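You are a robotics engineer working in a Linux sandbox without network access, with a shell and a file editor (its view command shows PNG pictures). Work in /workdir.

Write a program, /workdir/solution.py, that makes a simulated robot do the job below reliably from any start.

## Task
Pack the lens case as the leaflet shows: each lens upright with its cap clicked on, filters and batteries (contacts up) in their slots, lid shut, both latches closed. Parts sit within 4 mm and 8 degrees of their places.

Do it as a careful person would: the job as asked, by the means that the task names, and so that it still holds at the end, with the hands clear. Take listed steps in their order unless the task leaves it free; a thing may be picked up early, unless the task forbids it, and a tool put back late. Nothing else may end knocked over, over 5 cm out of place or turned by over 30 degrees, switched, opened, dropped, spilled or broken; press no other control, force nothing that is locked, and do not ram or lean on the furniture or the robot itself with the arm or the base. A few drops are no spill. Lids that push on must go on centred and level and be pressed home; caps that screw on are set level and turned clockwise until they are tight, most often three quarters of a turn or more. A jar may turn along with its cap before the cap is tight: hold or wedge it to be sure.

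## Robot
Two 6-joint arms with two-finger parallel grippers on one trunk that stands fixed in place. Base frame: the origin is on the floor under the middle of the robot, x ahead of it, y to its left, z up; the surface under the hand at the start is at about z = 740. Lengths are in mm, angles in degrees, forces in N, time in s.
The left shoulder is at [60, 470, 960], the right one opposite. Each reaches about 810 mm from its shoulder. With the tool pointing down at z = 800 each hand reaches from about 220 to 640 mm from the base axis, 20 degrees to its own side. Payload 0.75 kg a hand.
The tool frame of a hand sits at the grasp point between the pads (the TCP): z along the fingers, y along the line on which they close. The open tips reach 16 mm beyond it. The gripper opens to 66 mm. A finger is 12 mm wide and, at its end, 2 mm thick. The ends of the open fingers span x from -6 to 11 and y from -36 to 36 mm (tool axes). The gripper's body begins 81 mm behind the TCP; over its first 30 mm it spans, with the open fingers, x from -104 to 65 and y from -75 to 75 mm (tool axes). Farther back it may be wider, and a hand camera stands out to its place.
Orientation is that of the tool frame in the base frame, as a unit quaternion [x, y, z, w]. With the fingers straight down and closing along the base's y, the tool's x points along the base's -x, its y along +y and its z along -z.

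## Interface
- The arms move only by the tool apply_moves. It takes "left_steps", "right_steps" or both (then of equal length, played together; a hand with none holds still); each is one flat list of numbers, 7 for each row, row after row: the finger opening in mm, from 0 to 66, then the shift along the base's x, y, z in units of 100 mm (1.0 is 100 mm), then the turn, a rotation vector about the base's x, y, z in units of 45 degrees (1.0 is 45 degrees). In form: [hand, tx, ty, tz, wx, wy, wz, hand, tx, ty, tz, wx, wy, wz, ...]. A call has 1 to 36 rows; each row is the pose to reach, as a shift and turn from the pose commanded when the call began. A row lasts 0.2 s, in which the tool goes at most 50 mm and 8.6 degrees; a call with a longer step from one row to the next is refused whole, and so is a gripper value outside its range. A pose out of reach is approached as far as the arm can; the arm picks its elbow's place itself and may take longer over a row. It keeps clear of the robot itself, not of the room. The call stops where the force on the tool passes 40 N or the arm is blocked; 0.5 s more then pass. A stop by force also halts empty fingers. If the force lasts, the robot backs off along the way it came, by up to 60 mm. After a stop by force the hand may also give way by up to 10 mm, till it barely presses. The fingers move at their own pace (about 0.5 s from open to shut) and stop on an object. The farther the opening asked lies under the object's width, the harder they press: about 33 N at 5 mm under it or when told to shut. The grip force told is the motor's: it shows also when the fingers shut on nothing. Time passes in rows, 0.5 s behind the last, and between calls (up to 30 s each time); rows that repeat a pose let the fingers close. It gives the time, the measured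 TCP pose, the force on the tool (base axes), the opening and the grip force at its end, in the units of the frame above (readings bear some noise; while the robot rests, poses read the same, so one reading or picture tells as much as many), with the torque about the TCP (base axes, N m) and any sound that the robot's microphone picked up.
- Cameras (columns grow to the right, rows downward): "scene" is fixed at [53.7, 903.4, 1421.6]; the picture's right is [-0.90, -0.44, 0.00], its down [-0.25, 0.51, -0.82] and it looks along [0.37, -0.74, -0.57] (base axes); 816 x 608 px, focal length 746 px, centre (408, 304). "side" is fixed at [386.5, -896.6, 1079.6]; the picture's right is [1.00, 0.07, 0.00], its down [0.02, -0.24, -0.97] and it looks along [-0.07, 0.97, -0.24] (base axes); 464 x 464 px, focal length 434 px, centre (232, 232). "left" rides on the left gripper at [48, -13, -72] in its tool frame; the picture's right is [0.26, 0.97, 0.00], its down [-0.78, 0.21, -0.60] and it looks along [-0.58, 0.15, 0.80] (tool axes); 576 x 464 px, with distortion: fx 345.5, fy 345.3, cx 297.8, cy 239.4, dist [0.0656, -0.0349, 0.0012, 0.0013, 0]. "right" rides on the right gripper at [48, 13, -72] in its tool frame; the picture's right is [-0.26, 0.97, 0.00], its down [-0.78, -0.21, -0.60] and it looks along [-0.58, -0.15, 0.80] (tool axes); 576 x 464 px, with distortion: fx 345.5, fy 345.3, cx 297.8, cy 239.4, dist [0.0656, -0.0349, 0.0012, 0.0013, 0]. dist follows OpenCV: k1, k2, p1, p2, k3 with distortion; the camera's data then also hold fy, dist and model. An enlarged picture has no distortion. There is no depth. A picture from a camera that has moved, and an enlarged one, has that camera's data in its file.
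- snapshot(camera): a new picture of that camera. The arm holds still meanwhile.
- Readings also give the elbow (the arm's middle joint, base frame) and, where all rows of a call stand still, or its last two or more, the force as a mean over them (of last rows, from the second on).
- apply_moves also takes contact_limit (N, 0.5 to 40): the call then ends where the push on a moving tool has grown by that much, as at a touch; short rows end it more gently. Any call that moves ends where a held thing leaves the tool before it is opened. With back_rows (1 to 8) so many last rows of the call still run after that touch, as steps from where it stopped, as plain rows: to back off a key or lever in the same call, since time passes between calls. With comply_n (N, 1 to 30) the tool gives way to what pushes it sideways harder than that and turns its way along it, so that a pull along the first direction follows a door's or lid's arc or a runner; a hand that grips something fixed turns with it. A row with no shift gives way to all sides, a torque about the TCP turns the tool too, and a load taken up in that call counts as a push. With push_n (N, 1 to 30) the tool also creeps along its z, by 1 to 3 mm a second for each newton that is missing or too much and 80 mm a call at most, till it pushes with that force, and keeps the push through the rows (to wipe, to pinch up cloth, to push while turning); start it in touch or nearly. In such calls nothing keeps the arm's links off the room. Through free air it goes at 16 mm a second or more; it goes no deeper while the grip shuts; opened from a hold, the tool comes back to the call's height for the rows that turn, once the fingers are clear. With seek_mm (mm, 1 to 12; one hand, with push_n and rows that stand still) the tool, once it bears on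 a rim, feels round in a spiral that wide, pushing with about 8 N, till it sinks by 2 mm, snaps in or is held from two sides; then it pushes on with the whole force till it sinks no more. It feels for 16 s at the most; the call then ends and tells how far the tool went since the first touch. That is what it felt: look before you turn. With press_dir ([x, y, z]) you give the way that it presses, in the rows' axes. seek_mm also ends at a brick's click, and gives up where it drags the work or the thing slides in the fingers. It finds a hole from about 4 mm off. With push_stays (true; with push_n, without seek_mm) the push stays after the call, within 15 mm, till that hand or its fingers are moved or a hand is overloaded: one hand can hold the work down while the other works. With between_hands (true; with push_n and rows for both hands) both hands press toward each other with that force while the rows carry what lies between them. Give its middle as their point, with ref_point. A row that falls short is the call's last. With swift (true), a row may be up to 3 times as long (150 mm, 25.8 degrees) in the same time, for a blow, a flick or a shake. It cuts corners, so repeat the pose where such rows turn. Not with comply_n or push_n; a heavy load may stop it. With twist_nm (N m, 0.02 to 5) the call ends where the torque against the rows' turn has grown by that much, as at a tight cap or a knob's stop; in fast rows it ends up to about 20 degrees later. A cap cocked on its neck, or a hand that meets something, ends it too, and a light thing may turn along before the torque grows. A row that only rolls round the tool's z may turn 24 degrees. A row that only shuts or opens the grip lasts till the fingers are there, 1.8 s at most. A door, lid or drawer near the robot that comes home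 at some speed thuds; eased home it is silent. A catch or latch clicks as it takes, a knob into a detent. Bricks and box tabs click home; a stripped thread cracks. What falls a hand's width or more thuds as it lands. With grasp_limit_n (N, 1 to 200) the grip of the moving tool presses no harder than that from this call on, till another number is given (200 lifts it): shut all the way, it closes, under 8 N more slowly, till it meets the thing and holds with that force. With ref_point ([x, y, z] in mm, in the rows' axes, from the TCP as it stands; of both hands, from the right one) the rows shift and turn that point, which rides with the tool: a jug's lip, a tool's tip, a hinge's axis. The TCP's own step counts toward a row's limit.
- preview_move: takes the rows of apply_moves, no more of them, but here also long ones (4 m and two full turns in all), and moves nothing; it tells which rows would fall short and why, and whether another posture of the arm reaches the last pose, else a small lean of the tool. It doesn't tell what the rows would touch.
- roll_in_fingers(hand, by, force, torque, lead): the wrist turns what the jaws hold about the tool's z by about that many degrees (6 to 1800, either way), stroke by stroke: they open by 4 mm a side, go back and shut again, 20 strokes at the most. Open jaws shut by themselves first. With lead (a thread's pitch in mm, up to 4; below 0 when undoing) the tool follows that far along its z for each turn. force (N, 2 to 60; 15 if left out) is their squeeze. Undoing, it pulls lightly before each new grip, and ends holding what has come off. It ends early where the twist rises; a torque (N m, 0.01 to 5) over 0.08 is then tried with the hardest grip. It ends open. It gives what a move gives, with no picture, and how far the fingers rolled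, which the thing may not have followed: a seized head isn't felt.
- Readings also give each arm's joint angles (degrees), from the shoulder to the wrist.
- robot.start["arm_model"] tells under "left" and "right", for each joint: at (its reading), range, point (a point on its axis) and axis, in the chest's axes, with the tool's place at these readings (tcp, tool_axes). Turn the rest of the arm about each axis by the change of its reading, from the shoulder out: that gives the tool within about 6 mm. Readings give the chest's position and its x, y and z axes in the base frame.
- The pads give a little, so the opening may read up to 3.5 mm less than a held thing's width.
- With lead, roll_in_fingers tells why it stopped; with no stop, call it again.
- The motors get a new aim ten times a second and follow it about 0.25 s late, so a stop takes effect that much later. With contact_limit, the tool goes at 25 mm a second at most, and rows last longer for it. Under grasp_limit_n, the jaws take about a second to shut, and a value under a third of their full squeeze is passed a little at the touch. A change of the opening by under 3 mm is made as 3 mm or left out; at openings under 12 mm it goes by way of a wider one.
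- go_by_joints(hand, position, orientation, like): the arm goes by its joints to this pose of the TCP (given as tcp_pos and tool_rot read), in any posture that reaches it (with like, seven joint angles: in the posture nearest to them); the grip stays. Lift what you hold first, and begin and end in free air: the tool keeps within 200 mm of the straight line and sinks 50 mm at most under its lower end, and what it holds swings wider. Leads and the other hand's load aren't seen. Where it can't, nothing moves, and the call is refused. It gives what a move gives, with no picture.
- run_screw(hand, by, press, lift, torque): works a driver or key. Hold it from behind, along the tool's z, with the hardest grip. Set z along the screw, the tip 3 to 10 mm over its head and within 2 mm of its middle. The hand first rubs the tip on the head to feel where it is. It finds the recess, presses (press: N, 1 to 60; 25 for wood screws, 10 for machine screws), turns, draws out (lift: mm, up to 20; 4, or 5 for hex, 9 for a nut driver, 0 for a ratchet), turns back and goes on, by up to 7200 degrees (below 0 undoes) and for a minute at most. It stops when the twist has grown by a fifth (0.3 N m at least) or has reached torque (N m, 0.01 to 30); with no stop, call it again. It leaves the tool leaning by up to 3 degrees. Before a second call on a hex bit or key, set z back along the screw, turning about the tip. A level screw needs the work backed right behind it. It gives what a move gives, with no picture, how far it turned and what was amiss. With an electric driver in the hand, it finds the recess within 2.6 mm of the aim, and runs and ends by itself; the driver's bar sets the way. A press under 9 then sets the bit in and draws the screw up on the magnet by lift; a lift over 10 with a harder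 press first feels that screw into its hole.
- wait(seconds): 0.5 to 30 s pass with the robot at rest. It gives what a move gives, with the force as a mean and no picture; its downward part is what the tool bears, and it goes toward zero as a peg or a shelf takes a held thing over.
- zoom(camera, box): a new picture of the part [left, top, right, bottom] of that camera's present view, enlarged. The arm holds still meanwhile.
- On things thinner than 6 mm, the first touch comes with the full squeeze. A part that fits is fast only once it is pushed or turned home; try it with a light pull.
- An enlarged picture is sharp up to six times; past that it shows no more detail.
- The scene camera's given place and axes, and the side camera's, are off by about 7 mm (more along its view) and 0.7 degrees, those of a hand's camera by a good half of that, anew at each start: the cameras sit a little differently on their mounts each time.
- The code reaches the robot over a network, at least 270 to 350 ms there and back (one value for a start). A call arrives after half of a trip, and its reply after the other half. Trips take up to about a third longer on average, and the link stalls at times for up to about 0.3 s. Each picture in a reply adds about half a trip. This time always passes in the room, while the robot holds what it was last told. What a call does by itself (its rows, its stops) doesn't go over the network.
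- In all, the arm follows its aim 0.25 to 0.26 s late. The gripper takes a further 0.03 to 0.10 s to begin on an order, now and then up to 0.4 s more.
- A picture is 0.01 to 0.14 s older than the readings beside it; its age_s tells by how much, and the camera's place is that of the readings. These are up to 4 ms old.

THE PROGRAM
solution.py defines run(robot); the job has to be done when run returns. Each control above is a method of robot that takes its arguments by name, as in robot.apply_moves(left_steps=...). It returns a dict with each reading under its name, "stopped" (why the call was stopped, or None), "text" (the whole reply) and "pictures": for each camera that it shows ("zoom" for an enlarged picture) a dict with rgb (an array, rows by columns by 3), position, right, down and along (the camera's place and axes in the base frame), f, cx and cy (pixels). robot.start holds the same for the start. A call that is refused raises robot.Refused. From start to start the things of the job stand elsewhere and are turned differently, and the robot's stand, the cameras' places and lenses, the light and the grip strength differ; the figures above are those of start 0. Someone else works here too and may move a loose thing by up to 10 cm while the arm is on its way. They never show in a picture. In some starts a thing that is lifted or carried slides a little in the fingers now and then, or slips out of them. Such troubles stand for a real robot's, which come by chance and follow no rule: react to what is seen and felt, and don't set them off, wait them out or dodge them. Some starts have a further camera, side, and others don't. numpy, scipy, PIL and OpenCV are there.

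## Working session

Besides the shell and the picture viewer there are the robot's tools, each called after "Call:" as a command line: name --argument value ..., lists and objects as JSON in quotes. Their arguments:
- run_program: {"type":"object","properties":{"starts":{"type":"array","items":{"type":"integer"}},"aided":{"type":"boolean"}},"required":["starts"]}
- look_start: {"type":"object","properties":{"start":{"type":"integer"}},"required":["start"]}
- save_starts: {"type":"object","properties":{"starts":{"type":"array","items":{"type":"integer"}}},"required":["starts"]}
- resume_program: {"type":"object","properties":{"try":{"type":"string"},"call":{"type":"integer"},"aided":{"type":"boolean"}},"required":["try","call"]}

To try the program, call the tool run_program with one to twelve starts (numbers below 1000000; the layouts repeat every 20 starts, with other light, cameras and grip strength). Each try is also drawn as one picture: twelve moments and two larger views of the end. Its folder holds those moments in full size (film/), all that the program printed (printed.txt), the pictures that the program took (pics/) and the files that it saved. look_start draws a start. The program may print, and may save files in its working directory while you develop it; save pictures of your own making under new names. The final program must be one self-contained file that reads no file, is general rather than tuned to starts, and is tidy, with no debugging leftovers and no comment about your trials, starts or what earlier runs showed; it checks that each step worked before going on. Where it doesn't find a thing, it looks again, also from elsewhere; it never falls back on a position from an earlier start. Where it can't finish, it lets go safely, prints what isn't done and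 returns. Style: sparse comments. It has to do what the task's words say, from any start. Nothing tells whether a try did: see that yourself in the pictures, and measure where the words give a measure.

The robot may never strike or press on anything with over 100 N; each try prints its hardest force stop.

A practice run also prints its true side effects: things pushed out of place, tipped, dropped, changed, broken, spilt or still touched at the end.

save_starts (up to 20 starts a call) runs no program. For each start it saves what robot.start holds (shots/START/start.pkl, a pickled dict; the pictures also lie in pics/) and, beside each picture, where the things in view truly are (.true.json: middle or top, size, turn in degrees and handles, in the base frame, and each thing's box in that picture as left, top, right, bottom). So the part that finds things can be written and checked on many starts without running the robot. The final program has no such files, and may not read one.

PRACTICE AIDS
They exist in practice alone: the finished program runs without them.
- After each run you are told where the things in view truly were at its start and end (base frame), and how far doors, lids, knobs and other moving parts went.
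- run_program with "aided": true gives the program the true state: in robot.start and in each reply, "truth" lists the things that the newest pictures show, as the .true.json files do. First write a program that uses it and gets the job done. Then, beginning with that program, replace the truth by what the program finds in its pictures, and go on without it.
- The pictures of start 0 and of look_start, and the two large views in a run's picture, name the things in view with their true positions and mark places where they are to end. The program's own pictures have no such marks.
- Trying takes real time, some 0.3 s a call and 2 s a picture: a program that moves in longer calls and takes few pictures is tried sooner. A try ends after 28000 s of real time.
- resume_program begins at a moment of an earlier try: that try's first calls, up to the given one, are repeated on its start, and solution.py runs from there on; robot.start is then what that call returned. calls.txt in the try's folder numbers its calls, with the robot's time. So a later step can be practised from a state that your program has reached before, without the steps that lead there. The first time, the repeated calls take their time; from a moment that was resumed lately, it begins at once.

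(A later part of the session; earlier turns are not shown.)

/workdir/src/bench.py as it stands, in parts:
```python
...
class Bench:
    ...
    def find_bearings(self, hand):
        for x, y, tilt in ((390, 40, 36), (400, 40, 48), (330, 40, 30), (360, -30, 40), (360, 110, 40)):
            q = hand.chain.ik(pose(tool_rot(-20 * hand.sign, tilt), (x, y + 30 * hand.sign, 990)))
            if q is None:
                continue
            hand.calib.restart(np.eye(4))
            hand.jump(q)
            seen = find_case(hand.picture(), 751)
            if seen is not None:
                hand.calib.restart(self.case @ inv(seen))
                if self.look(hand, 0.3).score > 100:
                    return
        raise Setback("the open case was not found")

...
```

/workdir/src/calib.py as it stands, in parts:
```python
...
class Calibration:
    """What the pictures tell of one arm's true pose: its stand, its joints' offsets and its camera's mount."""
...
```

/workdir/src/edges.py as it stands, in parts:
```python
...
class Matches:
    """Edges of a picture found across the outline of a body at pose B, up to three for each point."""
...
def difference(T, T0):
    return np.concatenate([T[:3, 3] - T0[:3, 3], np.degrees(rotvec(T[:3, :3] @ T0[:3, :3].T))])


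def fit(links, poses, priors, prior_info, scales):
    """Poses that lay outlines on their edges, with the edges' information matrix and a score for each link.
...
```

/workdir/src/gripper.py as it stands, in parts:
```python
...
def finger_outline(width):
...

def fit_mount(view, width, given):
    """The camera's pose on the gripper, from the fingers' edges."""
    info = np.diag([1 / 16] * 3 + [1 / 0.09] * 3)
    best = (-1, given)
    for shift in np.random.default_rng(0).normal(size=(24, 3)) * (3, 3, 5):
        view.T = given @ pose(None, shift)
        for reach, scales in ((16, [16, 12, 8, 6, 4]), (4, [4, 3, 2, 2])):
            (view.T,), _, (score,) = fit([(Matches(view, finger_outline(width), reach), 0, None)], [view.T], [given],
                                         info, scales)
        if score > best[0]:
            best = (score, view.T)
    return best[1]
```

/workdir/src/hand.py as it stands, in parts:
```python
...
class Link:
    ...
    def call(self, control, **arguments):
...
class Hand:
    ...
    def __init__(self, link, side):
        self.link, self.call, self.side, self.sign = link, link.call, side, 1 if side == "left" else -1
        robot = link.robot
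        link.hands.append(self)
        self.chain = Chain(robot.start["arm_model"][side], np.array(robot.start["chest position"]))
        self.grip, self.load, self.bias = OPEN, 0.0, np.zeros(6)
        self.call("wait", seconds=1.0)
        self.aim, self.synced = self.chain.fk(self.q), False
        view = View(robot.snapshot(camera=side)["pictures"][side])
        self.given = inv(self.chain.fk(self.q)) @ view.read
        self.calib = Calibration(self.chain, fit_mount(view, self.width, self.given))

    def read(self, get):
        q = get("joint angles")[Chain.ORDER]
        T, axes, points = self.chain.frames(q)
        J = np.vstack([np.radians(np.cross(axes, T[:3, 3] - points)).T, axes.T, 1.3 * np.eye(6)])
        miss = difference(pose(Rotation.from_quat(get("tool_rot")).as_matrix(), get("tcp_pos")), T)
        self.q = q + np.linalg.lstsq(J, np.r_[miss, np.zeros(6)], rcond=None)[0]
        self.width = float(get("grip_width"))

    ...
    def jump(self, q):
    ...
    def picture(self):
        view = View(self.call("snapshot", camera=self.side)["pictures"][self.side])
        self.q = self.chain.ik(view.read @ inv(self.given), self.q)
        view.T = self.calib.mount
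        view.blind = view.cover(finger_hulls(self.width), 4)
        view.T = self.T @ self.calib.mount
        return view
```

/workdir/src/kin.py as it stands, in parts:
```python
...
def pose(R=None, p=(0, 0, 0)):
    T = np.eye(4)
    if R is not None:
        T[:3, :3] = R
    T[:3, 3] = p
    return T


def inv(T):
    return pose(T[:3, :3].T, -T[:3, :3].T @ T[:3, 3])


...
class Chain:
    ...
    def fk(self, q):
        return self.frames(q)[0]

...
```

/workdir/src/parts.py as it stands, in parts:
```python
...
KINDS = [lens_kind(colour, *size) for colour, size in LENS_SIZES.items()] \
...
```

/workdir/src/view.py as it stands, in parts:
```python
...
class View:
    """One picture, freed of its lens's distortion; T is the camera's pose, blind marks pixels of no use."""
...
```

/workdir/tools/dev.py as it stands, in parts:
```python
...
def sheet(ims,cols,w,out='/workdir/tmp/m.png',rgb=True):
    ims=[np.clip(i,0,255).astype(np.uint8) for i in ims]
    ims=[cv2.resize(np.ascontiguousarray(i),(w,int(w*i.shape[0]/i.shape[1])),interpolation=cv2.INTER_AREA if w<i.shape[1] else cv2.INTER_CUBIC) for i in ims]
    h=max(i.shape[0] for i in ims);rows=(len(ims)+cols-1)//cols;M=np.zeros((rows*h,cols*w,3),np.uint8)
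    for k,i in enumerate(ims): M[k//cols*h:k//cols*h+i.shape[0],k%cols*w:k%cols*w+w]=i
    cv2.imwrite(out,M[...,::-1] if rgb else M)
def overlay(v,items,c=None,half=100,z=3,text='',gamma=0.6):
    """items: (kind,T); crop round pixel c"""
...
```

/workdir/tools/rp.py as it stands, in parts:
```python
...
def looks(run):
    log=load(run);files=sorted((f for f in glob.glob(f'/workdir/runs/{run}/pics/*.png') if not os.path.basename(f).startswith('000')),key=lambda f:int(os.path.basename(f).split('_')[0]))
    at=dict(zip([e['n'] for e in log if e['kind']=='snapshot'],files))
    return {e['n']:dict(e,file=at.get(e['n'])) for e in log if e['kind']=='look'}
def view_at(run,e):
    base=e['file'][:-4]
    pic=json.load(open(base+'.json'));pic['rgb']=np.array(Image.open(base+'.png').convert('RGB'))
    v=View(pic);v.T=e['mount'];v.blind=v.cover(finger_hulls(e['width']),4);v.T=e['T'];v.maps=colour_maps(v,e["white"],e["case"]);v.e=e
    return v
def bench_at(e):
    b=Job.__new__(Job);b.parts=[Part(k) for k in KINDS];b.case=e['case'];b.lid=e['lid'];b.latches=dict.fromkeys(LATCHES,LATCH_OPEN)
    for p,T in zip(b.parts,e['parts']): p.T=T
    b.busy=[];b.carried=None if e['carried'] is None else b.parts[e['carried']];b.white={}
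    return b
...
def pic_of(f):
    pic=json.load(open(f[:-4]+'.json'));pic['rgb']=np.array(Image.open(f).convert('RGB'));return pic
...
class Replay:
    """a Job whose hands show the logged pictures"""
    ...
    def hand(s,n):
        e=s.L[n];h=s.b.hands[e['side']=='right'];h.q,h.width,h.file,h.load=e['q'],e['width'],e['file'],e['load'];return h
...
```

```bash
cd /workdir && cat tools/rp.py tmp/a8.py exp/spy.py tools/lg.sh tools/sm.py tools/b.sh; ls runs/025_start13 | head -20
```

```text
"""replay helpers: views from a spy log"""
exec(open('/workdir/tools/dev.py').read())
from PIL import Image
from shut import *
def looks(run):
    log=load(run);files=sorted((f for f in glob.glob(f'/workdir/runs/{run}/pics/*.png') if not os.path.basename(f).startswith('000')),key=lambda f:int(os.path.basename(f).split('_')[0]))
    at=dict(zip([e['n'] for e in log if e['kind']=='snapshot'],files))
    return {e['n']:dict(e,file=at.get(e['n'])) for e in log if e['kind']=='look'}
def view_at(run,e):
    base=e['file'][:-4]
    pic=json.load(open(base+'.json'));pic['rgb']=np.array(Image.open(base+'.png').convert('RGB'))
    v=View(pic);v.T=e['mount'];v.blind=v.cover(finger_hulls(e['width']),4);v.T=e['T'];v.maps=colour_maps(v,e["white"],e["case"]);v.e=e
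    return v
def bench_at(e):
    b=Job.__new__(Job);b.parts=[Part(k) for k in KINDS];b.case=e['case'];b.lid=e['lid'];b.latches=dict.fromkeys(LATCHES,LATCH_OPEN)
    for p,T in zip(b.parts,e['parts']): p.T=T
    b.busy=[];b.carried=None if e['carried'] is None else b.parts[e['carried']];b.white={}
    return b
def truth_at(run,n):
    o=None;last=[]
    for e in load(run):
        ts=(e.get('r') or {}).get('truth',[])
        for t in ts:
            if t['name']=='lens case' and o is None: o=np.array([t['centre'][0]+6,t['centre'][1],751])
        if ts and e['n']<=n: last=ts
    return [dict(t,p=np.array(t['centre'])-o,kind=kind_of(t['name'])) for t in last if 'size' in t and kind_of(t['name'])]
def show(T): return f"{np.round(T[:3,3],1)} t{np.degrees(np.arccos(np.clip(T[2,2],-1,1))):.1f}"
def pic_of(f):
    pic=json.load(open(f[:-4]+'.json'));pic['rgb']=np.array(Image.open(f).convert('RGB'));return pic
def draw_kit(v,case=np.eye(4)):
    im=(255*(np.clip(v.img,0,255)/255)**0.7).astype(np.uint8).copy()
    for P,c in ((MAT_LINES.P,(255,0,255)),(carry(case,case_outline(v.eye).P),(0,255,255))):
        for p in v.project(P[v.sees(P)]): cv2.circle(im,tuple(np.round(p).astype(int).tolist()),1,c,-1)
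    return im
class Replay:
    """a Job whose hands show the logged pictures"""
    def __init__(s,run):
        s.run=run;s.L=looks(run);s.log=load(run);n=int(run.split('start')[1]);s.b=b=bench_at(s.L[min(s.L)]);b.case=np.eye(4);b.hands=[];b.rng=np.random.default_rng(0)
        files=sorted((f for f in glob.glob(f'/workdir/runs/{run}/pics/*.png') if not os.path.basename(f).startswith('000')),key=lambda f:int(os.path.basename(f).split('_')[0]))
        s.files=dict(zip([e['n'] for e in s.log if e['kind']=='snapshot'],files))
        st=pickle.load(open(f'/workdir/shots/{n%20}/start.pkl','rb'))
        for k,side in enumerate(('left','right')):
            h=Hand.__new__(Hand);h.side=side;h.sign=1-2*k;h.chain=Chain(st['arm_model'][side],np.array(st['chest position']));h.load=0;h.bias=np.zeros(6);h.grip=66.
            e=next(e for e in s.L.values() if e['side']==side);h.q=e['q'];h.width=e['width']
            h.given=inv(h.chain.fk(e['q']))@View(pic_of(e['file'])).read;h.calib=Calibration(h.chain,e['mount'])
            h.call=lambda c,camera,h=h:{'pictures':{camera:pic_of(h.file)}}
            h.file=s.files[e['n']-1];h.calib.restart(inv(find_case(h.picture(),751)));b.hands.append(h)
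    def hand(s,n):
        e=s.L[n];h=s.b.hands[e['side']=='right'];h.q,h.width,h.file,h.load=e['q'],e['width'],e['file'],e['load'];return h
    def state(s,n):
        """calibration as of look n (from the logged camera poses), parts as logged"""
        for k,e in s.L.items():
            if k<=n and e['score']>60 and (k<40 or k>n-60):
                h=s.hand(k);h.calib.learn(e['q'],e['T'],np.diag([4,4,4,100,100,100.]))
        e=s.L[n];b=s.b;b.case=e['case'];b.lid=e['lid']
        for p,T in zip(b.parts,e['parts']): p.T=T;p.packed=T is not None and bool(np.all(np.abs(T[:2,3])<CASE)) and T[2,3]<90
        b.carried=None if e['carried'] is None else b.parts[e['carried']]
        return b
exec(open('/workdir/tools/rp.py').read())
ims=[]
for run in sys.argv[1:]:
    R=Replay(run);out=run[4:]
    for k,h in enumerate(R.b.hands):
        ns=[n for n,e in R.L.items() if e['side']==h.side and n<37]
        m0=h.calib.mount;ms=[]
        for n in ns[:4]:
            v=View(pic_of(R.L[n]['file']));m=fit_mount(v,R.L[n]['width'],h.given);ms.append(difference(m,m0)[:3])
        out+=f" | {h.side[0]} off {difference(m0,h.given)[:3].round(1)} others {np.median(ms,0).round(1)} sd {np.std(ms,0).max():.1f}"
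        if run.endswith('13') and k==1:
            for f in (R.files[4],R.L[ns[0]]['file']):
                v=View(pic_of(f));v.T=m0;im=(255*(np.clip(v.img,0,255)/255)**0.6).astype(np.uint8).copy()
                for p in v.project(finger_outline(65.9).P): cv2.circle(im,tuple(np.round(p).astype(int).tolist()),1,(0,255,255),-1)
                ims.append(im)
    print(out)
sheet(ims,2,576)
import pickle, time, traceback
LOG = []
TXT = open('log.txt', 'w', buffering=1)
NAMES = {'wide': 'green', 'normal': 'blue', 'portrait': 'yellow', 'long': 'red', 'amber': 'amber', 'daylight': 'blue', 'dense': 'grey', 'camera': ''}
def f1(a): return np.round(np.asarray(a, float), 1).tolist()
class Spy:
    def __init__(s, r): s.r = r; s.start = r.start; s.Refused = r.Refused; s.truth = []; s.n = 0; s.t = 0; s.origin = None; s.see(r.start)
    def see(s, r):
        if r.get('truth'): s.truth = r['truth']
        s.t = r.get('time_s', s.t)
        for t in s.truth:
            if t['name'] == 'lens case' and s.origin is None: s.origin = np.array([t['centre'][0] + 6, t['centre'][1], 751])
    def __getattr__(s, k):
        def f(**kw):
            r = getattr(s.r, k)(**kw); s.n += 1; s.see(r)
            LOG.append(dict(kind=k, n=s.n, kw=kw, r={a: b for a, b in r.items() if a not in ('pictures', 'text')}))
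            if r.get('stopped') or r.get('heard') or 'since the first' in r.get('text', '') or 'short by' in r.get('text', ''):
                say('   !!', ' | '.join(l for l in r['text'].split('\n') if l and not l.startswith(('left_', 'right_', 'chest', 'time_s', 'truth', 'left joints', 'right joints')))[:170])
            return r
        return f
SPY = [None]
def say(*a): print(f'{SPY[0].n:4d} {SPY[0].t:6.0f}', *a, file=TXT)
def true(part):
    s = SPY[0]
    ts = [t for t in s.truth if 'size' in t and t['name'].split()[-1] == part.kind.family and NAMES.get(t['name'].split()[0]) == part.kind.colour]
    if not ts or s.origin is None: return 'T?'
    p = part.T[:3, 3] if part.T is not None else part.last if part.last is not None else np.zeros(3)
    t = min(ts, key=lambda t: np.linalg.norm(t['centre'] - s.origin - p))
    return f"true {f1(t['centre'] - s.origin)} t{t['tilt']}"
def desc(part): return f"{part.name} " + ('None' if part.T is None else f"{f1(part.T[:3, 3])} t{np.degrees(np.arccos(np.clip(part.T[2, 2], -1, 1))):.1f}") + ' ' + true(part)
def hts(T): return f"{f1(T[:3, 3])} h{np.degrees(np.arctan2(T[1, 2], T[0, 2])):.0f} t{np.degrees(np.arccos(np.clip(-T[2, 2], -1, 1))):.0f} s{0 if T[2, 0] > 0 else 180}"
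def wrap(cls, name, before=None, after=None):
    old = getattr(cls, name)
    def f(self, *a, **kw):
        pre = before(self, *a, **kw) if before else None
        r = old(self, *a, **kw)
        if after: after(self, r, pre, *a, **kw)
        return r
    setattr(cls, name, f)
SEEN = []
wrap(Sighting, '__init__', None, lambda s, r, pre, *a, **k: SEEN.append(s) if len(SEEN) < 60 else None)
def after_look(b, v, pre, hand, *a):
    d = difference(v.T, pre)
    LOG.append(dict(kind='look', n=SPY[0].n, side=hand.side, T=v.T, mount=hand.calib.mount, width=hand.width, score=v.score, case=b.case, lid=b.lid,
                    white=b.white[hand], parts=[p.T for p in b.parts], carried=b.parts.index(b.carried) if b.carried else None, q=hand.q, load=hand.load))
    say(f"    look {hand.side[0]} {v.score:.0f} d{np.linalg.norm(d[:3]):.1f}/{np.linalg.norm(d[3:]):.1f} case{f1(difference(b.case, np.eye(4))[[0, 1, 5]])}",
        ' '.join(f"{s.kind.colour[:1]}{s.kind.family[0]}{s.edges:.2f}/{s.colours:.1f}/{s.sight:.1f}" for s in SEEN[:8] if s.sight > 0.2),
        (f'w{hand.width} n{len(SEEN)} ' + desc(b.carried)) if b.carried else '')
wrap(Bench, 'look', lambda b, hand, *a: (SEEN.clear(), hand.T @ hand.calib.mount)[1], after_look)
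wrap(Bench, 'identify', lambda b, *a: [p for p in b.parts if p.T is None], lambda b, r, pre, *a: [say('  identify', desc(p)) for p in pre])
wrap(Bench, 'search', lambda b, p: say(' search', desc(p), p.last))
wrap(Bench, 'travel', lambda b, h, T, *a, **k: time.process_time(),
     lambda b, r, t, h, T, *a, **k: say(f"   travel {h.side[0]} {hts(T)} miss {f1(h.T[:3, 3] - T[:3, 3])} cpu {time.process_time() - t:.1f}"))
wrap(Hand, 'hop', None, lambda h, r, pre, T: say(f"   hop miss {f1(h.T[:3, 3] - T[:3, 3])} bias {f1(h.bias)}"))
wrap(Hand, 'follow', None, lambda h, r, pre, path, speed=35, fine=False: LOG.append(dict(kind='follow', n=SPY[0].n, side=h.side, goal=h.goal, q=h.q, bias=h.bias, load=h.load, fine=fine)))
wrap(Hand, 'hop', None, lambda h, r, pre, T: LOG.append(dict(kind='hop', n=SPY[0].n, side=h.side, goal=h.goal, q=h.q, bias=h.bias, load=h.load)))
wrap(Hand, 'fingers', None, lambda h, r, pre, g, f=200: say(f"   fingers {g:.0f} -> {h.width} at {f1(h.T[:3, 3])}"))
wrap(Hand, 'press', None, lambda h, r, pre, T, F, *a: say(f"   press {f1(F)} off {f1(h.T[:3, 3] - T[:3, 3])} force {LOG[-1]['r'][h.side + '_force']}"))
wrap(Hand, 'seek', lambda h, r: say('   SEEK', f1(h.T[:3, 3])), lambda h, r, pre, *a: say('   sought', f1(h.T[:3, 3])))
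wrap(Packer, 'pack', lambda b, p: say('PACK', desc(p)), lambda b, r, pre, p: say('DONE', desc(p)))
wrap(Packer, 'pick', lambda b, p: say(' pick', desc(p)))
wrap(Packer, 'plan', lambda b, *a: time.process_time(), lambda b, r, t, p, o: say(f"  plan {len(o)} options {len(r[0])} places cpu {time.process_time() - t:.1f}"))
wrap(Packer, 'destination', None, lambda b, r, pre, *a: say(' put at', f1(r[1][:3, 3]), f1(r[1][:3, 2]), 'depth', r[0].depth))
wrap(Packer, 'confirm', lambda *a: SEEN.clear(), lambda b, r, pre, p, T, v: say(f" confirm e{SEEN[0].edges:.2f} off {f1(offset(p.kind, SEEN[0].T, T))}", desc(p)))
wrap(Packer, 'click_on', None, lambda b, r, pre, p: say(' click', r, desc(p)))
wrap(Packer, 'inspect', None, lambda b, r, pre: say('inspect', [p.name for p in b.parts if not p.packed], [(round(s.edges, 2), round(s.sight, 1)) for s in SEEN[-9:]]))
wrap(Packer, 'recover', lambda b: say(' SETBACK', (lambda e: (str(e[1])[:90], [f.name for f in traceback.extract_tb(e[2]) if f.name != 'f'][-4:]))(__import__('sys').exc_info())))
def moving(): return [(t['name'][:10], t['now']) for t in SPY[0].truth if 'now' in t]
wrap(Job, 'shut_lid', lambda b: say('LID'), lambda b, r, pre: say(moving()))
wrap(Job, 'lid_is_shut', None, lambda b, r, pre: say(' shut?', r, moving()))
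wrap(Job, 'close_latch', lambda b, h, o: say('LATCH', h.side), lambda b, r, pre, h, o: say(b.latches, moving()))
plain_run = run
def run(robot):
    SPY[0] = Spy(robot)
    try: plain_run(SPY[0])
    except Exception: say(traceback.format_exc()); raise
    finally:
        say('END cpu', round(time.process_time()))
        pickle.dump(LOG, open('log.pkl', 'wb'))
#!/bin/bash
# lg.sh run from to [width] : log lines by call number
awk -v a=$2 -v b=$3 '$1>=a && $1<=b {$2="";print}' /workdir/runs/$1/log.txt | cut -c1-${4:-170}
"""summary of spy logs: per part calls and setbacks"""
import sys,re,collections
for run in sys.argv[1:]:
    out=[];cur=None
    for l in open(f'/workdir/runs/{run}/log.txt'):
        m=re.match(r'\s*(\d+)\s+(\d+) (.*)',l)
        if not m: continue
        n,t,s=int(m[1]),int(m[2]),m[3]
        if s.startswith(('PACK','LID','LATCH','END')):
            w=s.split();name=(w[1][:2]+(w[2][0] if w[1]!='battery' else '')) if w[0]=='PACK' else s[:7] if w[0]!='END' else s
            cur=dict(name=name,n=n,ev=collections.Counter());out.append(cur)
        elif cur:
            if 'SETBACK' in s: cur['ev'][s.split("(",1)[1][1:24].split("'")[0]]+=1
            elif 'SEEK' in s: cur['ev']['seek']+=1
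            elif s.startswith(' search'): cur['ev']['search']+=1
            elif s.startswith(' put at'): cur['ev']['put']+=1
            elif 'thud' in s: cur['ev']['thud']+=1
            elif 'click False' in s: cur['ev']['noclick']+=1
    r=[]
    for a,b in zip(out,out[1:]+[None]):
        if a['ev']['put']==1: del a['ev']['put']
        if a['ev'] or not b: r.append(f"{a['name']}@{a['n']}"+('' if not b else f"+{b['n']-a['n']}")+'['+','.join(f"{k}{'' if v==1 else '*%d'%v}" for k,v in a['ev'].items())+']')
    print(run,' '.join(r))
#!/bin/bash
# b.sh [spy files...] : build all modules + given files
cd /workdir; python3 tools/build.py src/{kin,view,edges,shapes,gripper,kit,calib,parts,search,hand,plan,bench,job,shut}.py "$@"
calls.txt
film
film.png
log.pkl
log.txt
pics
printed.txt
solution.py
```

```bash
cd /workdir && cat tools/dev.py && cat > tmp/a9.py <<'EOF'
exec(open('/workdir/tools/rp.py').read())
import time
def fm(view,width,given,n,sd):
    info = np.diag([1 / 25] * 3 + [1 / 0.09] * 3);res=[]
    o=finger_outline(width)
    for shift in np.random.default_rng(0).normal(size=(n, 3)) * sd:
        view.T = given @ pose(None, shift)
        for reach, scales in ((16, [16, 12, 8, 6, 4]), (4, [4, 3, 2, 2])):
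            (view.T,), _, (score,) = fit([(Matches(view, o, reach), 0, None)], [view.T], [given], info, scales)
        res.append((score,view.T))
    return res
for run in sys.argv[1:]:
    R=Replay(run)
    for k,h in enumerate(R.b.hands):
        ns=[n for n,e in R.L.items() if e['side']==h.side and n<37]
        out=f"{run[4:]} {h.side[0]} old {difference(h.calib.mount,h.given)[:3].round(1)}"
        first=sorted(R.files)[k]
        for f in [R.files[first]]+[R.L[n]['file'] for n in ns[:2]]:
            v=View(pic_of(f));t=time.time();res=fm(v,R.L[ns[0]]['width'],h.given,120,(4.5,4.5,6))
            s,m=max(res,key=lambda r:r[0]);far=[r[0] for r in res if np.linalg.norm(r[1][:3,3]-m[:3,3])>2.5];hit=sum(np.linalg.norm(r[1][:3,3]-m[:3,3])<1 for r in res)
            out+=f" | {difference(m,h.given)[:3].round(1)} s{s:.0f}/{max(far,default=0):.0f} hit{hit}"
        print(out,f"{time.time()-t:.1f}s")
EOF
python3 tmp/a9.py $(ls runs | grep ^025)
```

```text
import sys,pickle,glob,json,os,time
sys.path[:0]=['/workdir/src','/workdir/tools']
import numpy as np,cv2
np.set_printoptions(precision=2,suppress=True,linewidth=170)
from parts import *
def load(run): return pickle.load(open(glob.glob(f'/workdir/runs/{run}/log.pkl')[0] if not run.endswith('pkl') else run,'rb'))
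def views(run):
    log=load(run);out=[];pic=None
    for e in log:
        if e['kind']=='snapshot': pic=list(e['r']['pictures'].values())[0]
        elif e.get('what')=='view':
            v=View(pic);v.T=e['T'];v.note=e;v.tag='';v.name='';v.width=e['width'];v.mount=e['mount'];out.append(v)
            v.blind=v.cover([carry(v.T@inv(v.mount),c) for c in finger_hulls(v.width)],4)
        elif e.get('what') in('survey','close'): out[-1].tag=e['what'];out[-1].name=e.get('name','')
    return out
COL={'wide':'green','normal':'blue','portrait':'yellow','long':'red','amber':'amber','daylight':'blue','dense':'grey','camera':''}
def kind_of(name):
    n=name.split()
    if n[0] not in COL: return None
    return next(k for k in KINDS if k.family==n[-1] and k.colour==COL[n[0]])
def truths(run):
    log=load(run);allp={}
    for e in log:
        for t in (e.get('r') or {}).get('truth',[]):
            if 'size' in t: allp[(t['name'],round(t['centre'][0]/25),round(t['centre'][1]/25))]=t
    c=[t for t in allp.values() if t['name']=='lens case'][0]['centre'];o=np.array([c[0]+6,c[1],751])
    return [dict(t,p=np.array(t['centre'])-o,kind=kind_of(t['name'])) for t in allp.values() if kind_of(t['name'])]
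def sheet(ims,cols,w,out='/workdir/tmp/m.png',rgb=True):
    ims=[np.clip(i,0,255).astype(np.uint8) for i in ims]
    ims=[cv2.resize(np.ascontiguousarray(i),(w,int(w*i.shape[0]/i.shape[1])),interpolation=cv2.INTER_AREA if w<i.shape[1] else cv2.INTER_CUBIC) for i in ims]
    h=max(i.shape[0] for i in ims);rows=(len(ims)+cols-1)//cols;M=np.zeros((rows*h,cols*w,3),np.uint8)
    for k,i in enumerate(ims): M[k//cols*h:k//cols*h+i.shape[0],k%cols*w:k%cols*w+w]=i
    cv2.imwrite(out,M[...,::-1] if rgb else M)
def overlay(v,items,c=None,half=100,z=3,text='',gamma=0.6):
    """items: (kind,T); crop round pixel c"""
    im=(255*(np.clip(v.img,0,255)/255)**gamma).astype(np.uint8)
    if c is None: o=np.zeros(2);im=cv2.resize(im,None,fx=z,fy=z,interpolation=cv2.INTER_CUBIC)
    else:
        c=np.round(c);o=c-half;im=cv2.resize(cv2.getRectSubPix(im,(2*half+1,)*2,tuple(map(float,c))),None,fx=z,fy=z,interpolation=cv2.INTER_CUBIC)
    for k,T in items:
        P=carry(T,k.contour.seen_from(carry(inv(T),v.eye)).P);ok=v.sees(P)
        for p,g in zip((v.project(P)-o+0.5)*z-0.5,ok): cv2.circle(im,tuple(np.round(p*4).astype(int).tolist()),4,(0,255,255) if g else (255,0,255),-1,cv2.LINE_AA,2)
    cv2.putText(im,text,(2,16),0,0.6,(255,255,0),1)
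    return im
from search import *
def white_of(v,solids,case=np.eye(4)):
    P=np.stack(np.meshgrid(np.arange(-98,150,19.7),np.arange(-368,370,19.9),[0.]),-1).reshape(-1,3)
    P=P[v.sees(P,solids)]
    x=log_colour(sample(v.img,v.project(P)))
    if len(x)<8: return None,len(x)
    top=x[x[:,2]>np.percentile(x[:,2],45)]
    return np.median(top,0),len(x)
I=np.eye(4)
start0 l old [ 4.3 -3.8 -8.1] | [ 4.3 -3.8 -8.2] s80/57 hit12 | [ 4.4 -3.7 -8.1] s92/62 hit12 | [ 4.4 -3.6 -8.1] s80/59 hit13 0.4s
start0 r old [-0.2  2.7 -1.8] | [-0.2  2.7 -1.8] s91/70 hit23 | [-0.2  2.7 -1.8] s90/61 hit22 | [-0.4  2.8 -1.9] s76/40 hit23 0.4s
start1 l old [ 1.1 -0.1 -3.1] | [ 1.2 -0.  -3.1] s76/47 hit28 | [ 1.1 -0.1 -3. ] s84/54 hit27 | [ 1.3  0.  -3.1] s78/46 hit31 0.4s
start1 r old [-1.7 -2.4 -0. ] | [-1.7 -2.4 -0. ] s89/63 hit18 | [-1.7 -2.4 -0.1] s91/47 hit23 | [-1.7 -2.4 -0.1] s77/45 hit23 0.4s
start11 l old [ 2.1  2.1 -6.2] | [ 2.1  2.1 -6.2] s75/52 hit14 | [ 2.2  2.1 -5.9] s87/60 hit22 | [ 2.2  2.1 -5.9] s92/60 hit32 0.4s
start11 r old [-0.7  1.9  0.8] | [-0.7  1.9  0.8] s92/60 hit37 | [-0.7  1.8  0.8] s79/56 hit24 | [-0.7  1.9  0.8] s83/57 hit32 0.4s
start13 l old [ 1.7 -0.5  1.8] | [ 1.6 -0.5  1.7] s83/49 hit28 | [ 1.7 -0.4  1.7] s83/59 hit22 | [ 1.7 -0.4  1.7] s87/61 hit31 0.4s
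start13 r old [-1.5 -2.7  1.4] | [-3.2 -2.3 -8.1] s89/62 hit7 | [-3.1 -2.2 -8. ] s86/43 hit11 | [-3.1 -2.3 -8.1] s90/51 hit11 0.4s
start16 l old [-3.3 -3.5  3.9] | [-3.3 -3.5  3.9] s83/56 hit20 | [-3.3 -3.5  3.9] s89/62 hit18 | [-3.4 -3.6  3.9] s82/61 hit15 0.4s
start16 r old [ 1.9  4.8 -4.4] | [ 1.9  4.9 -4.4] s92/75 hit17 | [ 1.9  4.8 -4.5] s93/55 hit23 | [ 1.8  4.9 -4.4] s80/50 hit21 0.4s
start17 l old [-7.6  1.5 11.2] | [-5.8  3.1  5.5] s57/56 hit2 | [-7.6  1.5 11.2] s81/60 hit2 | [-1.1  5.3 -5.3] s48/47 hit5 0.4s
start17 r old [1.1 0.1 2.6] | [1.1 0.  2.6] s91/63 hit35 | [1.1 0.1 2.6] s91/61 hit22 | [ 1.  -0.1  2.4] s82/63 hit26 0.4s
start2 l old [-2.9 -0.1 -2.1] | [-2.9 -0.1 -2.1] s78/50 hit17 | [-2.9 -0.1 -2.1] s90/64 hit12 | [-2.9 -0.1 -2.1] s78/45 hit17 0.4s
start2 r old [ 1.1 -2.9 -0. ] | [ 1.1 -2.9  0. ] s88/65 hit28 | [ 1.2 -3.  -0. ] s93/52 hit26 | [ 1.1 -3.  -0.1] s78/56 hit21 0.4s
start4 l old [ 0.8  4.  -5.2] | [ 0.8  4.  -5.2] s80/50 hit15 | [ 0.9  4.  -5.2] s90/59 hit16 | [ 0.9  4.1 -5.2] s86/46 hit17 0.4s
start4 r old [-2.8 -0.2  8.4] | [-2.8 -0.2  8.4] s88/59 hit16 | [-2.8 -0.3  8.4] s89/62 hit13 | [-2.8 -0.2  8.4] s73/53 hit10 0.3s
start5 l old [-0.7  0.4 -2.6] | [-0.7  0.4 -2.6] s82/52 hit17 | [-0.7  0.5 -2.7] s90/60 hit13 | [-0.7  0.5 -2.7] s90/58 hit14 0.3s
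start5 r old [-1.2  1.5 -2.5] | [-1.2  1.5 -2.5] s93/63 hit26 | [-1.2  1.5 -2.6] s93/51 hit21 | [-1.3  1.6 -2.6] s73/44 hit18 0.3s
start6 l old [-0.9 -1.5 -5.3] | [-1.  -1.4 -5.3] s91/67 hit20 | [-1.1 -1.6 -5.4] s84/53 hit14 | [-0.9 -1.2 -5.3] s91/61 hit15 0.4s
start6 r old [-1.8  1.5 -2.2] | [-1.8  1.5 -2.2] s93/76 hit24 | [-1.8  1.5 -2.2] s86/57 hit19 | [-1.7  1.4 -2.2] s79/57 hit13 0.4s
start7 l old [ 0.8 -1.7 -4.6] | [ 0.8 -1.7 -4.6] s86/68 hit19 | [ 0.8 -1.6 -4.5] s85/54 hit22 | [ 0.8 -1.6 -4.6] s92/62 hit29 0.4s
start7 r old [1.5 2.  0.1] | [1.5 2.  0.1] s93/67 hit31 | [1.5 1.9 0. ] s87/61 hit26 | [1.5 1.9 0. ] s88/49 hit30 0.4s
start8 l old [ 3.5  2.2 -2.1] | [ 3.5  2.2 -2.1] s88/58 hit30 | [ 3.5  2.4 -2.2] s91/62 hit32 | [ 3.5  2.4 -2.3] s87/65 hit32 0.4s
start8 r old [-0.6  2.4  7.4] | [-0.6  2.4  7.4] s90/63 hit25 | [-0.6  2.3  7.4] s84/55 hit16 | [-0.6  2.3  7.4] s76/61 hit15 0.4s
```

```bash
cd /workdir && python3 - <<'EOF'
import re
s=open('src/gripper.py').read()
a=s.index('def fit_mount')
s=s[:a]+'''def fit_mount(view, width, given):
    """The camera's pose on the gripper from the fingers' edges, after the weight of those that match."""
    info, outline = np.diag([1 / 25] * 3 + [1 / 0.09] * 3), finger_outline(width)
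    best = (-1, given)
    for shift in np.random.default_rng(0).normal(size=(600, 3)) * (5, 5, 7):
        view.T = given @ pose(None, shift)
        for reach, scales in ((16, [16, 12, 8, 6, 4]), (4, [4, 3, 2, 2])):
            (view.T,), _, (score,) = fit([(Matches(view, outline, reach), 0, None)], [view.T], [given], info, scales)
        if score > best[0]:
            best = (score, view.T)
    return best
'''
open('src/gripper.py','w').write(s)
s=open('src/hand.py').read()
s=s.replace('''        view = View(robot.snapshot(camera=side)["pictures"][side])
        self.given = inv(self.chain.fk(self.q)) @ view.read
        self.calib = Calibration(self.chain, fit_mount(view, self.width, self.given))
''','''        view = self.snapshot()
        self.given = inv(self.chain.fk(self.q)) @ view.read
        self.mount_score, mount = fit_mount(view, self.width, self.given)
        self.calib = Calibration(self.chain, mount)

    def snapshot(self):
        return View(self.call("snapshot", camera=self.side)["pictures"][self.side])

    def check_mount(self):
        """Fits the camera's mount again, before another background."""
        score, mount = fit_mount(self.snapshot(), self.width, self.given)
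        if score > self.mount_score:
            self.mount_score, self.calib.mount = score, mount
''')
s=s.replace('''        view = View(self.call("snapshot", camera=self.side)["pictures"][self.side])
        self.q = self''','''        view = self.snapshot()
        self.q = self''')
open('src/hand.py','w').write(s)
s=open('src/bench.py').read()
s=s.replace('''            hand.jump(q)
            seen = find_case''','''            hand.jump(q)
            hand.check_mount()
            seen = find_case''')
open('src/bench.py','w').write(s)
EOF
tools/lg.sh 025_start5 768 860 190
```

```text
768  look r 187 d1.4/0.1 case[-0.2, 0.2, 0.1] gl0.77/0.0/0.2 gc0.88/0.5/0.7 bc0.91/0.0/0.4 af0.88/0.1/0.5 bf0.85/0.5/0.5
768  confirm e0.88 off [1.3, -0.5, 1.4] blue filter [-49.3, 70.5, 32.8] t0.1 true [-49.0, 71.0, 33.0] t0
768  DONE blue filter [-49.3, 70.5, 32.8] t0.1 true [-49.0, 71.0, 33.0] t0
768  PACK grey filter [-117.0, 315.3, 25.0] t0.2 true [-75.0, -215.0, 27.0] t0
768  pick grey filter [-117.0, 315.3, 25.0] t0.2 true [-75.0, -215.0, 27.0] t0
768  plan 8 options 1 places cpu 0.1
770  travel r [-80.0, -420.0, 260.0] h0 t10 s180 miss [1.7, -1.1, 1.1] cpu 0.0
771  fingers 21 -> 21.1 at [-82.0, 421.1, 260.2]
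772  travel l [-117.0, 311.5, 98.0] h-68 t0 s180 miss [-1.8, 0.7, -1.9] cpu 0.0
773  look l 110 d1.0/0.1 case[-0.1, 0.2, 0.1] gf0.52/0.1/1.0 b0.78/0.6/0.7 b0.95/0.5/0.9
774  hop miss [-2.1, 1.1, -1.9] bias [-0.2, -0.1, 0.1, -0.0, -0.1, -0.0]
775  look l 61 d1.4/0.1 case[-0.1, 0.2, 0.1] gf0.21/-0.2/1.0 b0.80/0.5/0.7 b0.95/0.6/1.0
775  SETBACK ('it is no longer where it was', ['pack', 'pick'])
778  fingers 66 -> 65.9 at [-117.8, 312.0, 105.6]
779  look l 172 d1.1/0.1 case[0.1, 0.2, 0.1] b0.87/0.6/0.7 b0.95/0.6/1.0
779  search grey filter None true [-75.0, -215.0, 27.0] t0 [-117.00190372 315.34194738 25.02316523]
780  travel l [-146.8, 299.9, 203.5] h100 t15 s0 miss [1.5, 0.1, 1.2] cpu 0.0
781  look l 277 d0.7/0.2 case[0.2, 0.4, -0.0] b0.95/0.7/1.0
781  identify grey filter [-119.6, 319.0, 27.0] t14.3 true [-75.0, -215.0, 27.0] t0
782  travel l [-126.6, 310.4, 156.0] h120 t15 s0 miss [-0.5, 0.0, -1.3] cpu 0.0
783  look l 221 d0.7/0.2 case[-0.1, 0.3, 0.0] b0.91/0.6/1.0 b0.84/0.6/1.0
783  pick grey filter [-119.1, 318.7, 27.0] t13.6 true [-75.0, -215.0, 27.0] t0
783  plan 0 options 5 places cpu 1.1
783  SETBACK ('no hand can bring it to its seat', ['pack', 'pick'])
785  fingers 66 -> 65.9 at [-127.0, 310.7, 153.9]
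786  look l 222 d1.0/0.1 case[-0.1, 0.3, 0.0] b0.91/0.7/1.0 b0.85/0.6/1.0
786  search grey filter None true [-75.0, -215.0, 27.0] t0 [-119.0997501 318.70199656 26.95963501]
787  travel l [-121.4, 320.1, 203.5] h140 t15 s0 miss [0.5, 0.1, 0.8] cpu 0.0
788  look l 282 d0.7/0.2 case[0.2, 0.2, 0.0] b0.91/0.7/1.0
788  identify grey filter [-119.5, 343.4, 24.8] t5.2 true [-75.0, -215.0, 27.0] t0
789  travel l [-123.2, 333.0, 153.9] h140 t15 s0 miss [0.3, 0.8, -0.6] cpu 0.0
790  look l 238 d0.5/0.1 case[0.2, 0.3, 0.0] b0.92/0.7/1.0 b0.87/0.6/0.8
790  pick grey filter [-119.5, 344.3, 24.9] t13.6 true [-75.0, -215.0, 27.0] t0
790  plan 8 options 1 places cpu 0.1
791  fingers 64 -> 65.9 at [-123.4, 333.9, 153.1]
792  travel l [-119.6, 349.5, 105.3] h-52 t14 s180 miss [-0.8, -0.2, -1.3] cpu 0.0
793  look l 176 d0.4/0.2 case[0.2, 0.3, 0.0] gf0.33/0.1/0.9 b0.93/0.6/1.0 b0.86/0.7/0.8
793  SETBACK ('it is no longer where it was', ['pack', 'pick'])
796  fingers 66 -> 65.9 at [-118.4, 350.6, 140.4]
797  look l 194 d0.3/0.1 case[0.2, 0.3, 0.0] b0.90/0.6/1.0 b0.86/0.7/0.8
797  search grey filter None true [-75.0, -215.0, 27.0] t0 [-119.47733651 344.2667703 24.91606078]
798  travel l [-128.0, 340.2, 203.5] h140 t15 s0 miss [1.1, 1.6, -0.2] cpu 0.0
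799  look l 271 d0.6/0.1 case[0.2, 0.3, -0.0] b0.85/0.7/1.0
799  identify grey filter [-120.4, 322.0, 27.1] t12.3 true [-75.0, -215.0, 27.0] t0
800  travel l [-124.0, 311.6, 156.1] h140 t15 s0 miss [0.5, 1.7, -0.2] cpu 0.0
801  look l 232 d0.5/0.1 case[0.2, 0.3, -0.0] b0.92/0.6/1.0 b0.83/0.6/1.0
801  pick grey filter [-120.5, 322.9, 26.5] t11.8 true [-75.0, -215.0, 27.0] t0
801  plan 8 options 1 places cpu 0.1
802  fingers 21 -> 20.7 at [-124.7, 311.7, 154.4]
803  travel l [-125.1, 316.8, 100.2] h24 t12 s0 miss [-0.5, 1.1, -1.3] cpu 0.0
804  look l 123 d1.3/0.1 case[0.0, 0.3, 0.0] gf0.54/0.3/0.9 b0.88/0.6/0.8 b0.94/0.6/0.7
805  hop miss [-0.5, 1.2, -1.0] bias [-0.2, -0.2, -0.0, 0.2, 0.0, 0.0]
806  look l 89 d1.6/0.1 case[0.0, 0.3, 0.0] gf0.34/-0.0/1.0 b0.88/0.5/0.9 b0.95/0.7/0.8
806  SETBACK ('it is no longer where it was', ['pack', 'pick'])
809  fingers 66 -> 65.9 at [-124.1, 316.3, 112.6]
810  look l 225 d1.2/0.1 case[-0.0, 0.2, -0.1] b0.89/0.6/0.8 b0.95/0.6/1.0
810  search grey filter None true [-75.0, -215.0, 27.0] t0 [-120.51938761 322.87225737 26.51010137]
811  travel l [-130.9, 325.0, 203.5] h140 t15 s0 miss [0.2, -0.7, 1.4] cpu 0.0
812  look l 270 d0.3/0.1 case[0.1, 0.2, -0.1] b0.95/0.7/1.0
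812  identify grey filter [-120.2, 320.5, 25.4] t4.1 true [-75.0, -215.0, 27.0] t0
813  travel l [-123.8, 310.1, 154.5] h140 t15 s0 miss [0.1, -0.1, 1.0] cpu 0.0
814  look l 231 d0.9/0.1 case[0.1, 0.3, -0.1] b0.93/0.6/1.0 b0.81/0.6/1.0
814  pick grey filter [-120.5, 320.4, 25.4] t4.4 true [-75.0, -215.0, 27.0] t0
814  plan 8 options 1 places cpu 0.1
815  fingers 21 -> 20.7 at [-123.7, 310.3, 153.5]
816  travel l [-122.2, 315.4, 98.8] h30 t4 s0 miss [-0.6, -0.2, -0.0] cpu 0.0
817  look l 112 d1.3/0.1 case[-0.2, 0.3, -0.0] gf0.61/0.2/1.0 b0.79/0.4/0.8 b0.95/0.5/0.9
818  hop miss [-0.5, -0.1, -0.2] bias [-0.2, -0.1, -0.1, 0.1, 0.1, 0.1]
819  look l 71 d1.7/0.2 case[-0.2, 0.3, -0.0] gf0.59/0.2/1.0 b0.84/0.5/0.8 b0.95/0.6/0.9
820  hop miss [-0.5, 0.1, -0.3] bias [-0.2, -0.1, -0.1, -0.1, 0.1, 0.2]
821  look l 72 d1.4/0.1 case[-0.2, 0.3, -0.0] gf0.59/0.1/1.0 b0.85/0.5/0.8 b0.95/0.6/0.9
822  hop miss [0.2, -0.2, 0.4] bias [-0.2, -0.1, -0.1, -0.0, 0.1, 0.2]
823  look l 76 d1.4/0.2 case[-0.2, 0.3, -0.0] gf0.54/0.2/1.0 b0.86/0.5/0.8 b0.95/0.6/1.0
825  fingers 0 -> 0.0 at [-123.7, 316.6, 52.9]
825  SETBACK ('the fingers did not close on it', ['pack', 'pick'])
828  fingers 66 -> 65.5 at [-121.5, 315.0, 89.8]
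829  look l 137 d1.6/0.1 case[-0.2, 0.2, -0.0] b0.86/0.6/0.8 b0.96/0.6/1.0
829  search grey filter None true [-75.0, -215.0, 27.0] t0 [-120.90358174 321.00369654 27.71881649]
830  travel l [-123.1, 295.1, 203.5] h140 t15 s0 miss [1.5, 0.3, 2.1] cpu 0.0
831  look l 269 d0.5/0.1 case[0.1, 0.3, -0.0]
831  identify grey filter [-119.4, 316.1, 25.0] t3.3 true [-75.0, -215.0, 27.0] t0
832  travel l [-123.0, 305.7, 154.1] h140 t15 s0 miss [0.9, 0.8, 0.1] cpu 0.0
833  look l 231 d0.5/0.2 case[0.1, 0.3, -0.0] b0.93/0.6/1.0 b0.80/0.6/1.0
833  pick grey filter [-119.4, 317.7, 25.6] t6.6 true [-75.0, -215.0, 27.0] t0
833  plan 8 options 1 places cpu 0.1
834  fingers 21 -> 20.7 at [-122.2, 306.9, 152.4]
835  travel l [-120.1, 322.6, 98.9] h66 t4 s180 miss [0.2, 0.4, -0.4] cpu 0.0
836  look l 49 d1.0/0.1 case[0.1, 0.3, -0.0] gf0.29/0.3/1.0 b0.83/0.0/0.7
836  SETBACK ('it is no longer where it was', ['pack', 'pick'])
839  fingers 66 -> 65.9 at [-118.1, 321.5, 136.7]
840  look l 56 d1.6/0.1 case[0.1, 0.3, -0.0] b0.91/0.6/1.0
840  search grey filter None true [-75.0, -215.0, 27.0] t0 [-119.35384992 317.73791813 25.57042649]
841  travel l [-93.9, 310.1, 203.5] h-60 t15 s0 miss [0.3, -0.1, 2.5] cpu 0.0
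842  look l 125 d1.8/0.1 case[0.1, 0.3, -0.0] b0.83/0.6/1.0
842  identify grey filter [-112.0, 315.3, 25.2] t2.1 true [-75.0, -215.0, 27.0] t0
843  travel l [-105.1, 323.9, 154.3] h-60 t15 s0 miss [-0.0, -0.2, -0.4] cpu 0.0
844  look l 78 d1.9/0.1 case[0.1, 0.3, -0.0] b0.93/0.6/1.0 b0.86/0.6/1.0
844  pick grey filter [-112.3, 317.0, 25.7] t4.6 true [-75.0, -215.0, 27.0] t0
844  plan 8 options 1 places cpu 0.1
845  fingers 21 -> 21.1 at [-105.0, 323.8, 153.0]
846  travel l [-111.5, 320.8, 99.2] h107 t6 s180 miss [-0.4, 0.4, -0.3] cpu 0.0
847  look l 46 d1.3/0.1 case[0.1, 0.3, -0.0] gf0.63/0.3/0.9 b0.89/0.0/0.7
848  hop miss [0.4, 0.7, -0.3] bias [-0.2, -0.2, -0.1, 0.2, 0.0, -0.0]
849  look l 37 d1.3/0.1 case[0.1, 0.3, -0.0] gf0.57/0.4/0.9 b0.85/0.5/0.6
850  hop miss [-0.5, 0.1, -0.0] bias [-0.2, -0.2, -0.1, 0.1, 0.0, 0.0]
851  look l 36 d1.1/0.1 case[0.1, 0.3, -0.0] gf0.58/0.4/0.9 b0.86/0.5/0.6
853  fingers 0 -> 0.0 at [-110.3, 321.5, 52.8]
853  SETBACK ('the fingers did not close on it', ['pack', 'pick'])
856  fingers 66 -> 65.9 at [-107.7, 320.1, 91.1]
857  look l 42 d1.2/0.1 case[0.1, 0.3, -0.0] b0.92/0.6/1.0
857  search grey filter None true [-75.0, -215.0, 27.0] t0 [-111.57560448 316.27203326 25.89774079]
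858  travel l [-90.0, 312.9, 203.5] h-60 t15 s0 miss [-0.3, -0.5, 2.1] cpu 0.0
859  look l 128 d1.9/0.1 case[0.1, 0.3, -0.0] b0.86/0.6/1.0
859  identify grey filter [-111.8, 315.5, 24.2] t3.2 true [-75.0, -215.0, 27.0] t0
860  travel l [-104.8, 324.1, 153.3] h-60 t15 s0 miss [-0.8, -0.6, 0.4] cpu 0.0
```

```bash
cd /workdir && cat > tmp/b1.py <<'EOF'
exec(open('/workdir/tools/rp.py').read())
run=sys.argv[1];L=looks(run);ims=[]
for n in map(int,sys.argv[3:]):
    e=L[n];v=view_at(run,e);b=bench_at(e);k=int(sys.argv[2]);nx=[m for m in L if m>n]
    T=e['parts'][k] if e['parts'][k] is not None else L[nx[0]]['parts'][k]
    ims.append(overlay(v,[(KINDS[k],T)] if T is not None else [],z=1,text=str(n),gamma=0.8))
sheet(ims,3,576)
EOF
grep -n "identify" runs/025_start5/log.txt | head -14 | cut -c1-150; grep " look " runs/025_start5/log.txt | head -14 | cut -c1-100; python3 tmp/b1.py 025_start5 10 773 781 783 790 817 842
```

```text
26:  36     76   identify green lens [146.9, 321.0, 24.7] t0.1 true [147.0, 321.0, 25.0] t0
27:  36     76   identify blue lens [96.8, 452.2, 13.2] t90.3 true [96.0, 453.0, 13.0] t89
28:  36     76   identify yellow lens [139.9, 252.0, 30.7] t0.1 true [140.0, 252.0, 31.0] t0
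29:  36     76   identify red lens [13.9, 309.0, 33.8] t0.1 true [14.0, 309.0, 34.0] t0
30:  36     76   identify green cap [-65.8, -367.5, 5.8] t0.0 true [-66.0, -368.0, 5.0] t0
31:  36     76   identify blue cap [40.0, -188.7, 5.6] t0.1 true [40.0, -189.0, 5.0] t0
32:  36     76   identify yellow cap [171.7, -333.1, 3.0] t24.3 true [172.0, -333.0, 3.0] t25
33:  36     76   identify red cap [72.0, -324.6, 5.6] t0.0 true [72.0, -325.0, 5.0] t0
34:  36     76   identify amber filter [-75.0, -264.4, 26.8] t0.3 true [-75.0, -265.0, 27.0] t0
35:  36     76   identify blue filter [-74.8, -314.2, 24.1] t2.0 true [-75.0, -315.0, 27.0] t0
36:  36     76   identify grey filter [-117.0, 315.3, 25.0] t0.2 true [-75.0, -215.0, 27.0] t0
37:  36     76   identify battery [-105.0, 353.1, 27.9] t0.3 true [-105.0, 353.0, 28.0] t0
38:  36     76   identify battery [-107.8, 249.1, 28.0] t0.1 true [-108.0, 249.0, 28.0] t0
305: 298    670   identify blue cap [8.9, -280.9, 5.6] t0.0 true [9.0, -281.0, 5.0] t0
   8     10     look l 439 d14.9/2.9 case[0.2, 0.2, 0.0]  
  11     23     look l 418 d3.6/0.8 case[-0.0, 0.1, -0.0]  
  15     31     look r 428 d16.9/3.0 case[0.1, 0.1, -0.0]  
  17     35     look r 359 d3.4/0.4 case[0.0, -0.1, -0.0]  
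  21     48     look l 367 d0.5/0.1 case[0.0, 0.2, -0.0]  
  23     52     look l 159 d0.4/0.2 case[0.0, 0.2, -0.0]  
  25     56     look l 86 d1.5/0.3 case[0.0, 0.2, -0.0]  
  27     59     look l 281 d0.9/0.1 case[0.1, 0.2, 0.0]  
  30     66     look r 321 d2.3/0.1 case[-0.0, -0.1, -0.0]  
  32     70     look r 161 d1.1/0.1 case[-0.0, -0.0, -0.0]  
  34     73     look r 118 d0.8/0.0 case[-0.0, -0.0, -0.0]  
  36     76     look r 206 d0.6/0.1 case[-0.0, -0.0, -0.0]  
  40    101     look l 161 d1.8/0.1 case[-0.0, -0.0, -0.0] gl0.78/0.3/1.0 yl0.78/0.3/0.7 
  42    105     look l 126 d1.7/0.1 case[-0.0, -0.0, -0.0] gl0.75/0.2/1.0 yl0.78/0.1/0.6 rl0.76/0.0/
```

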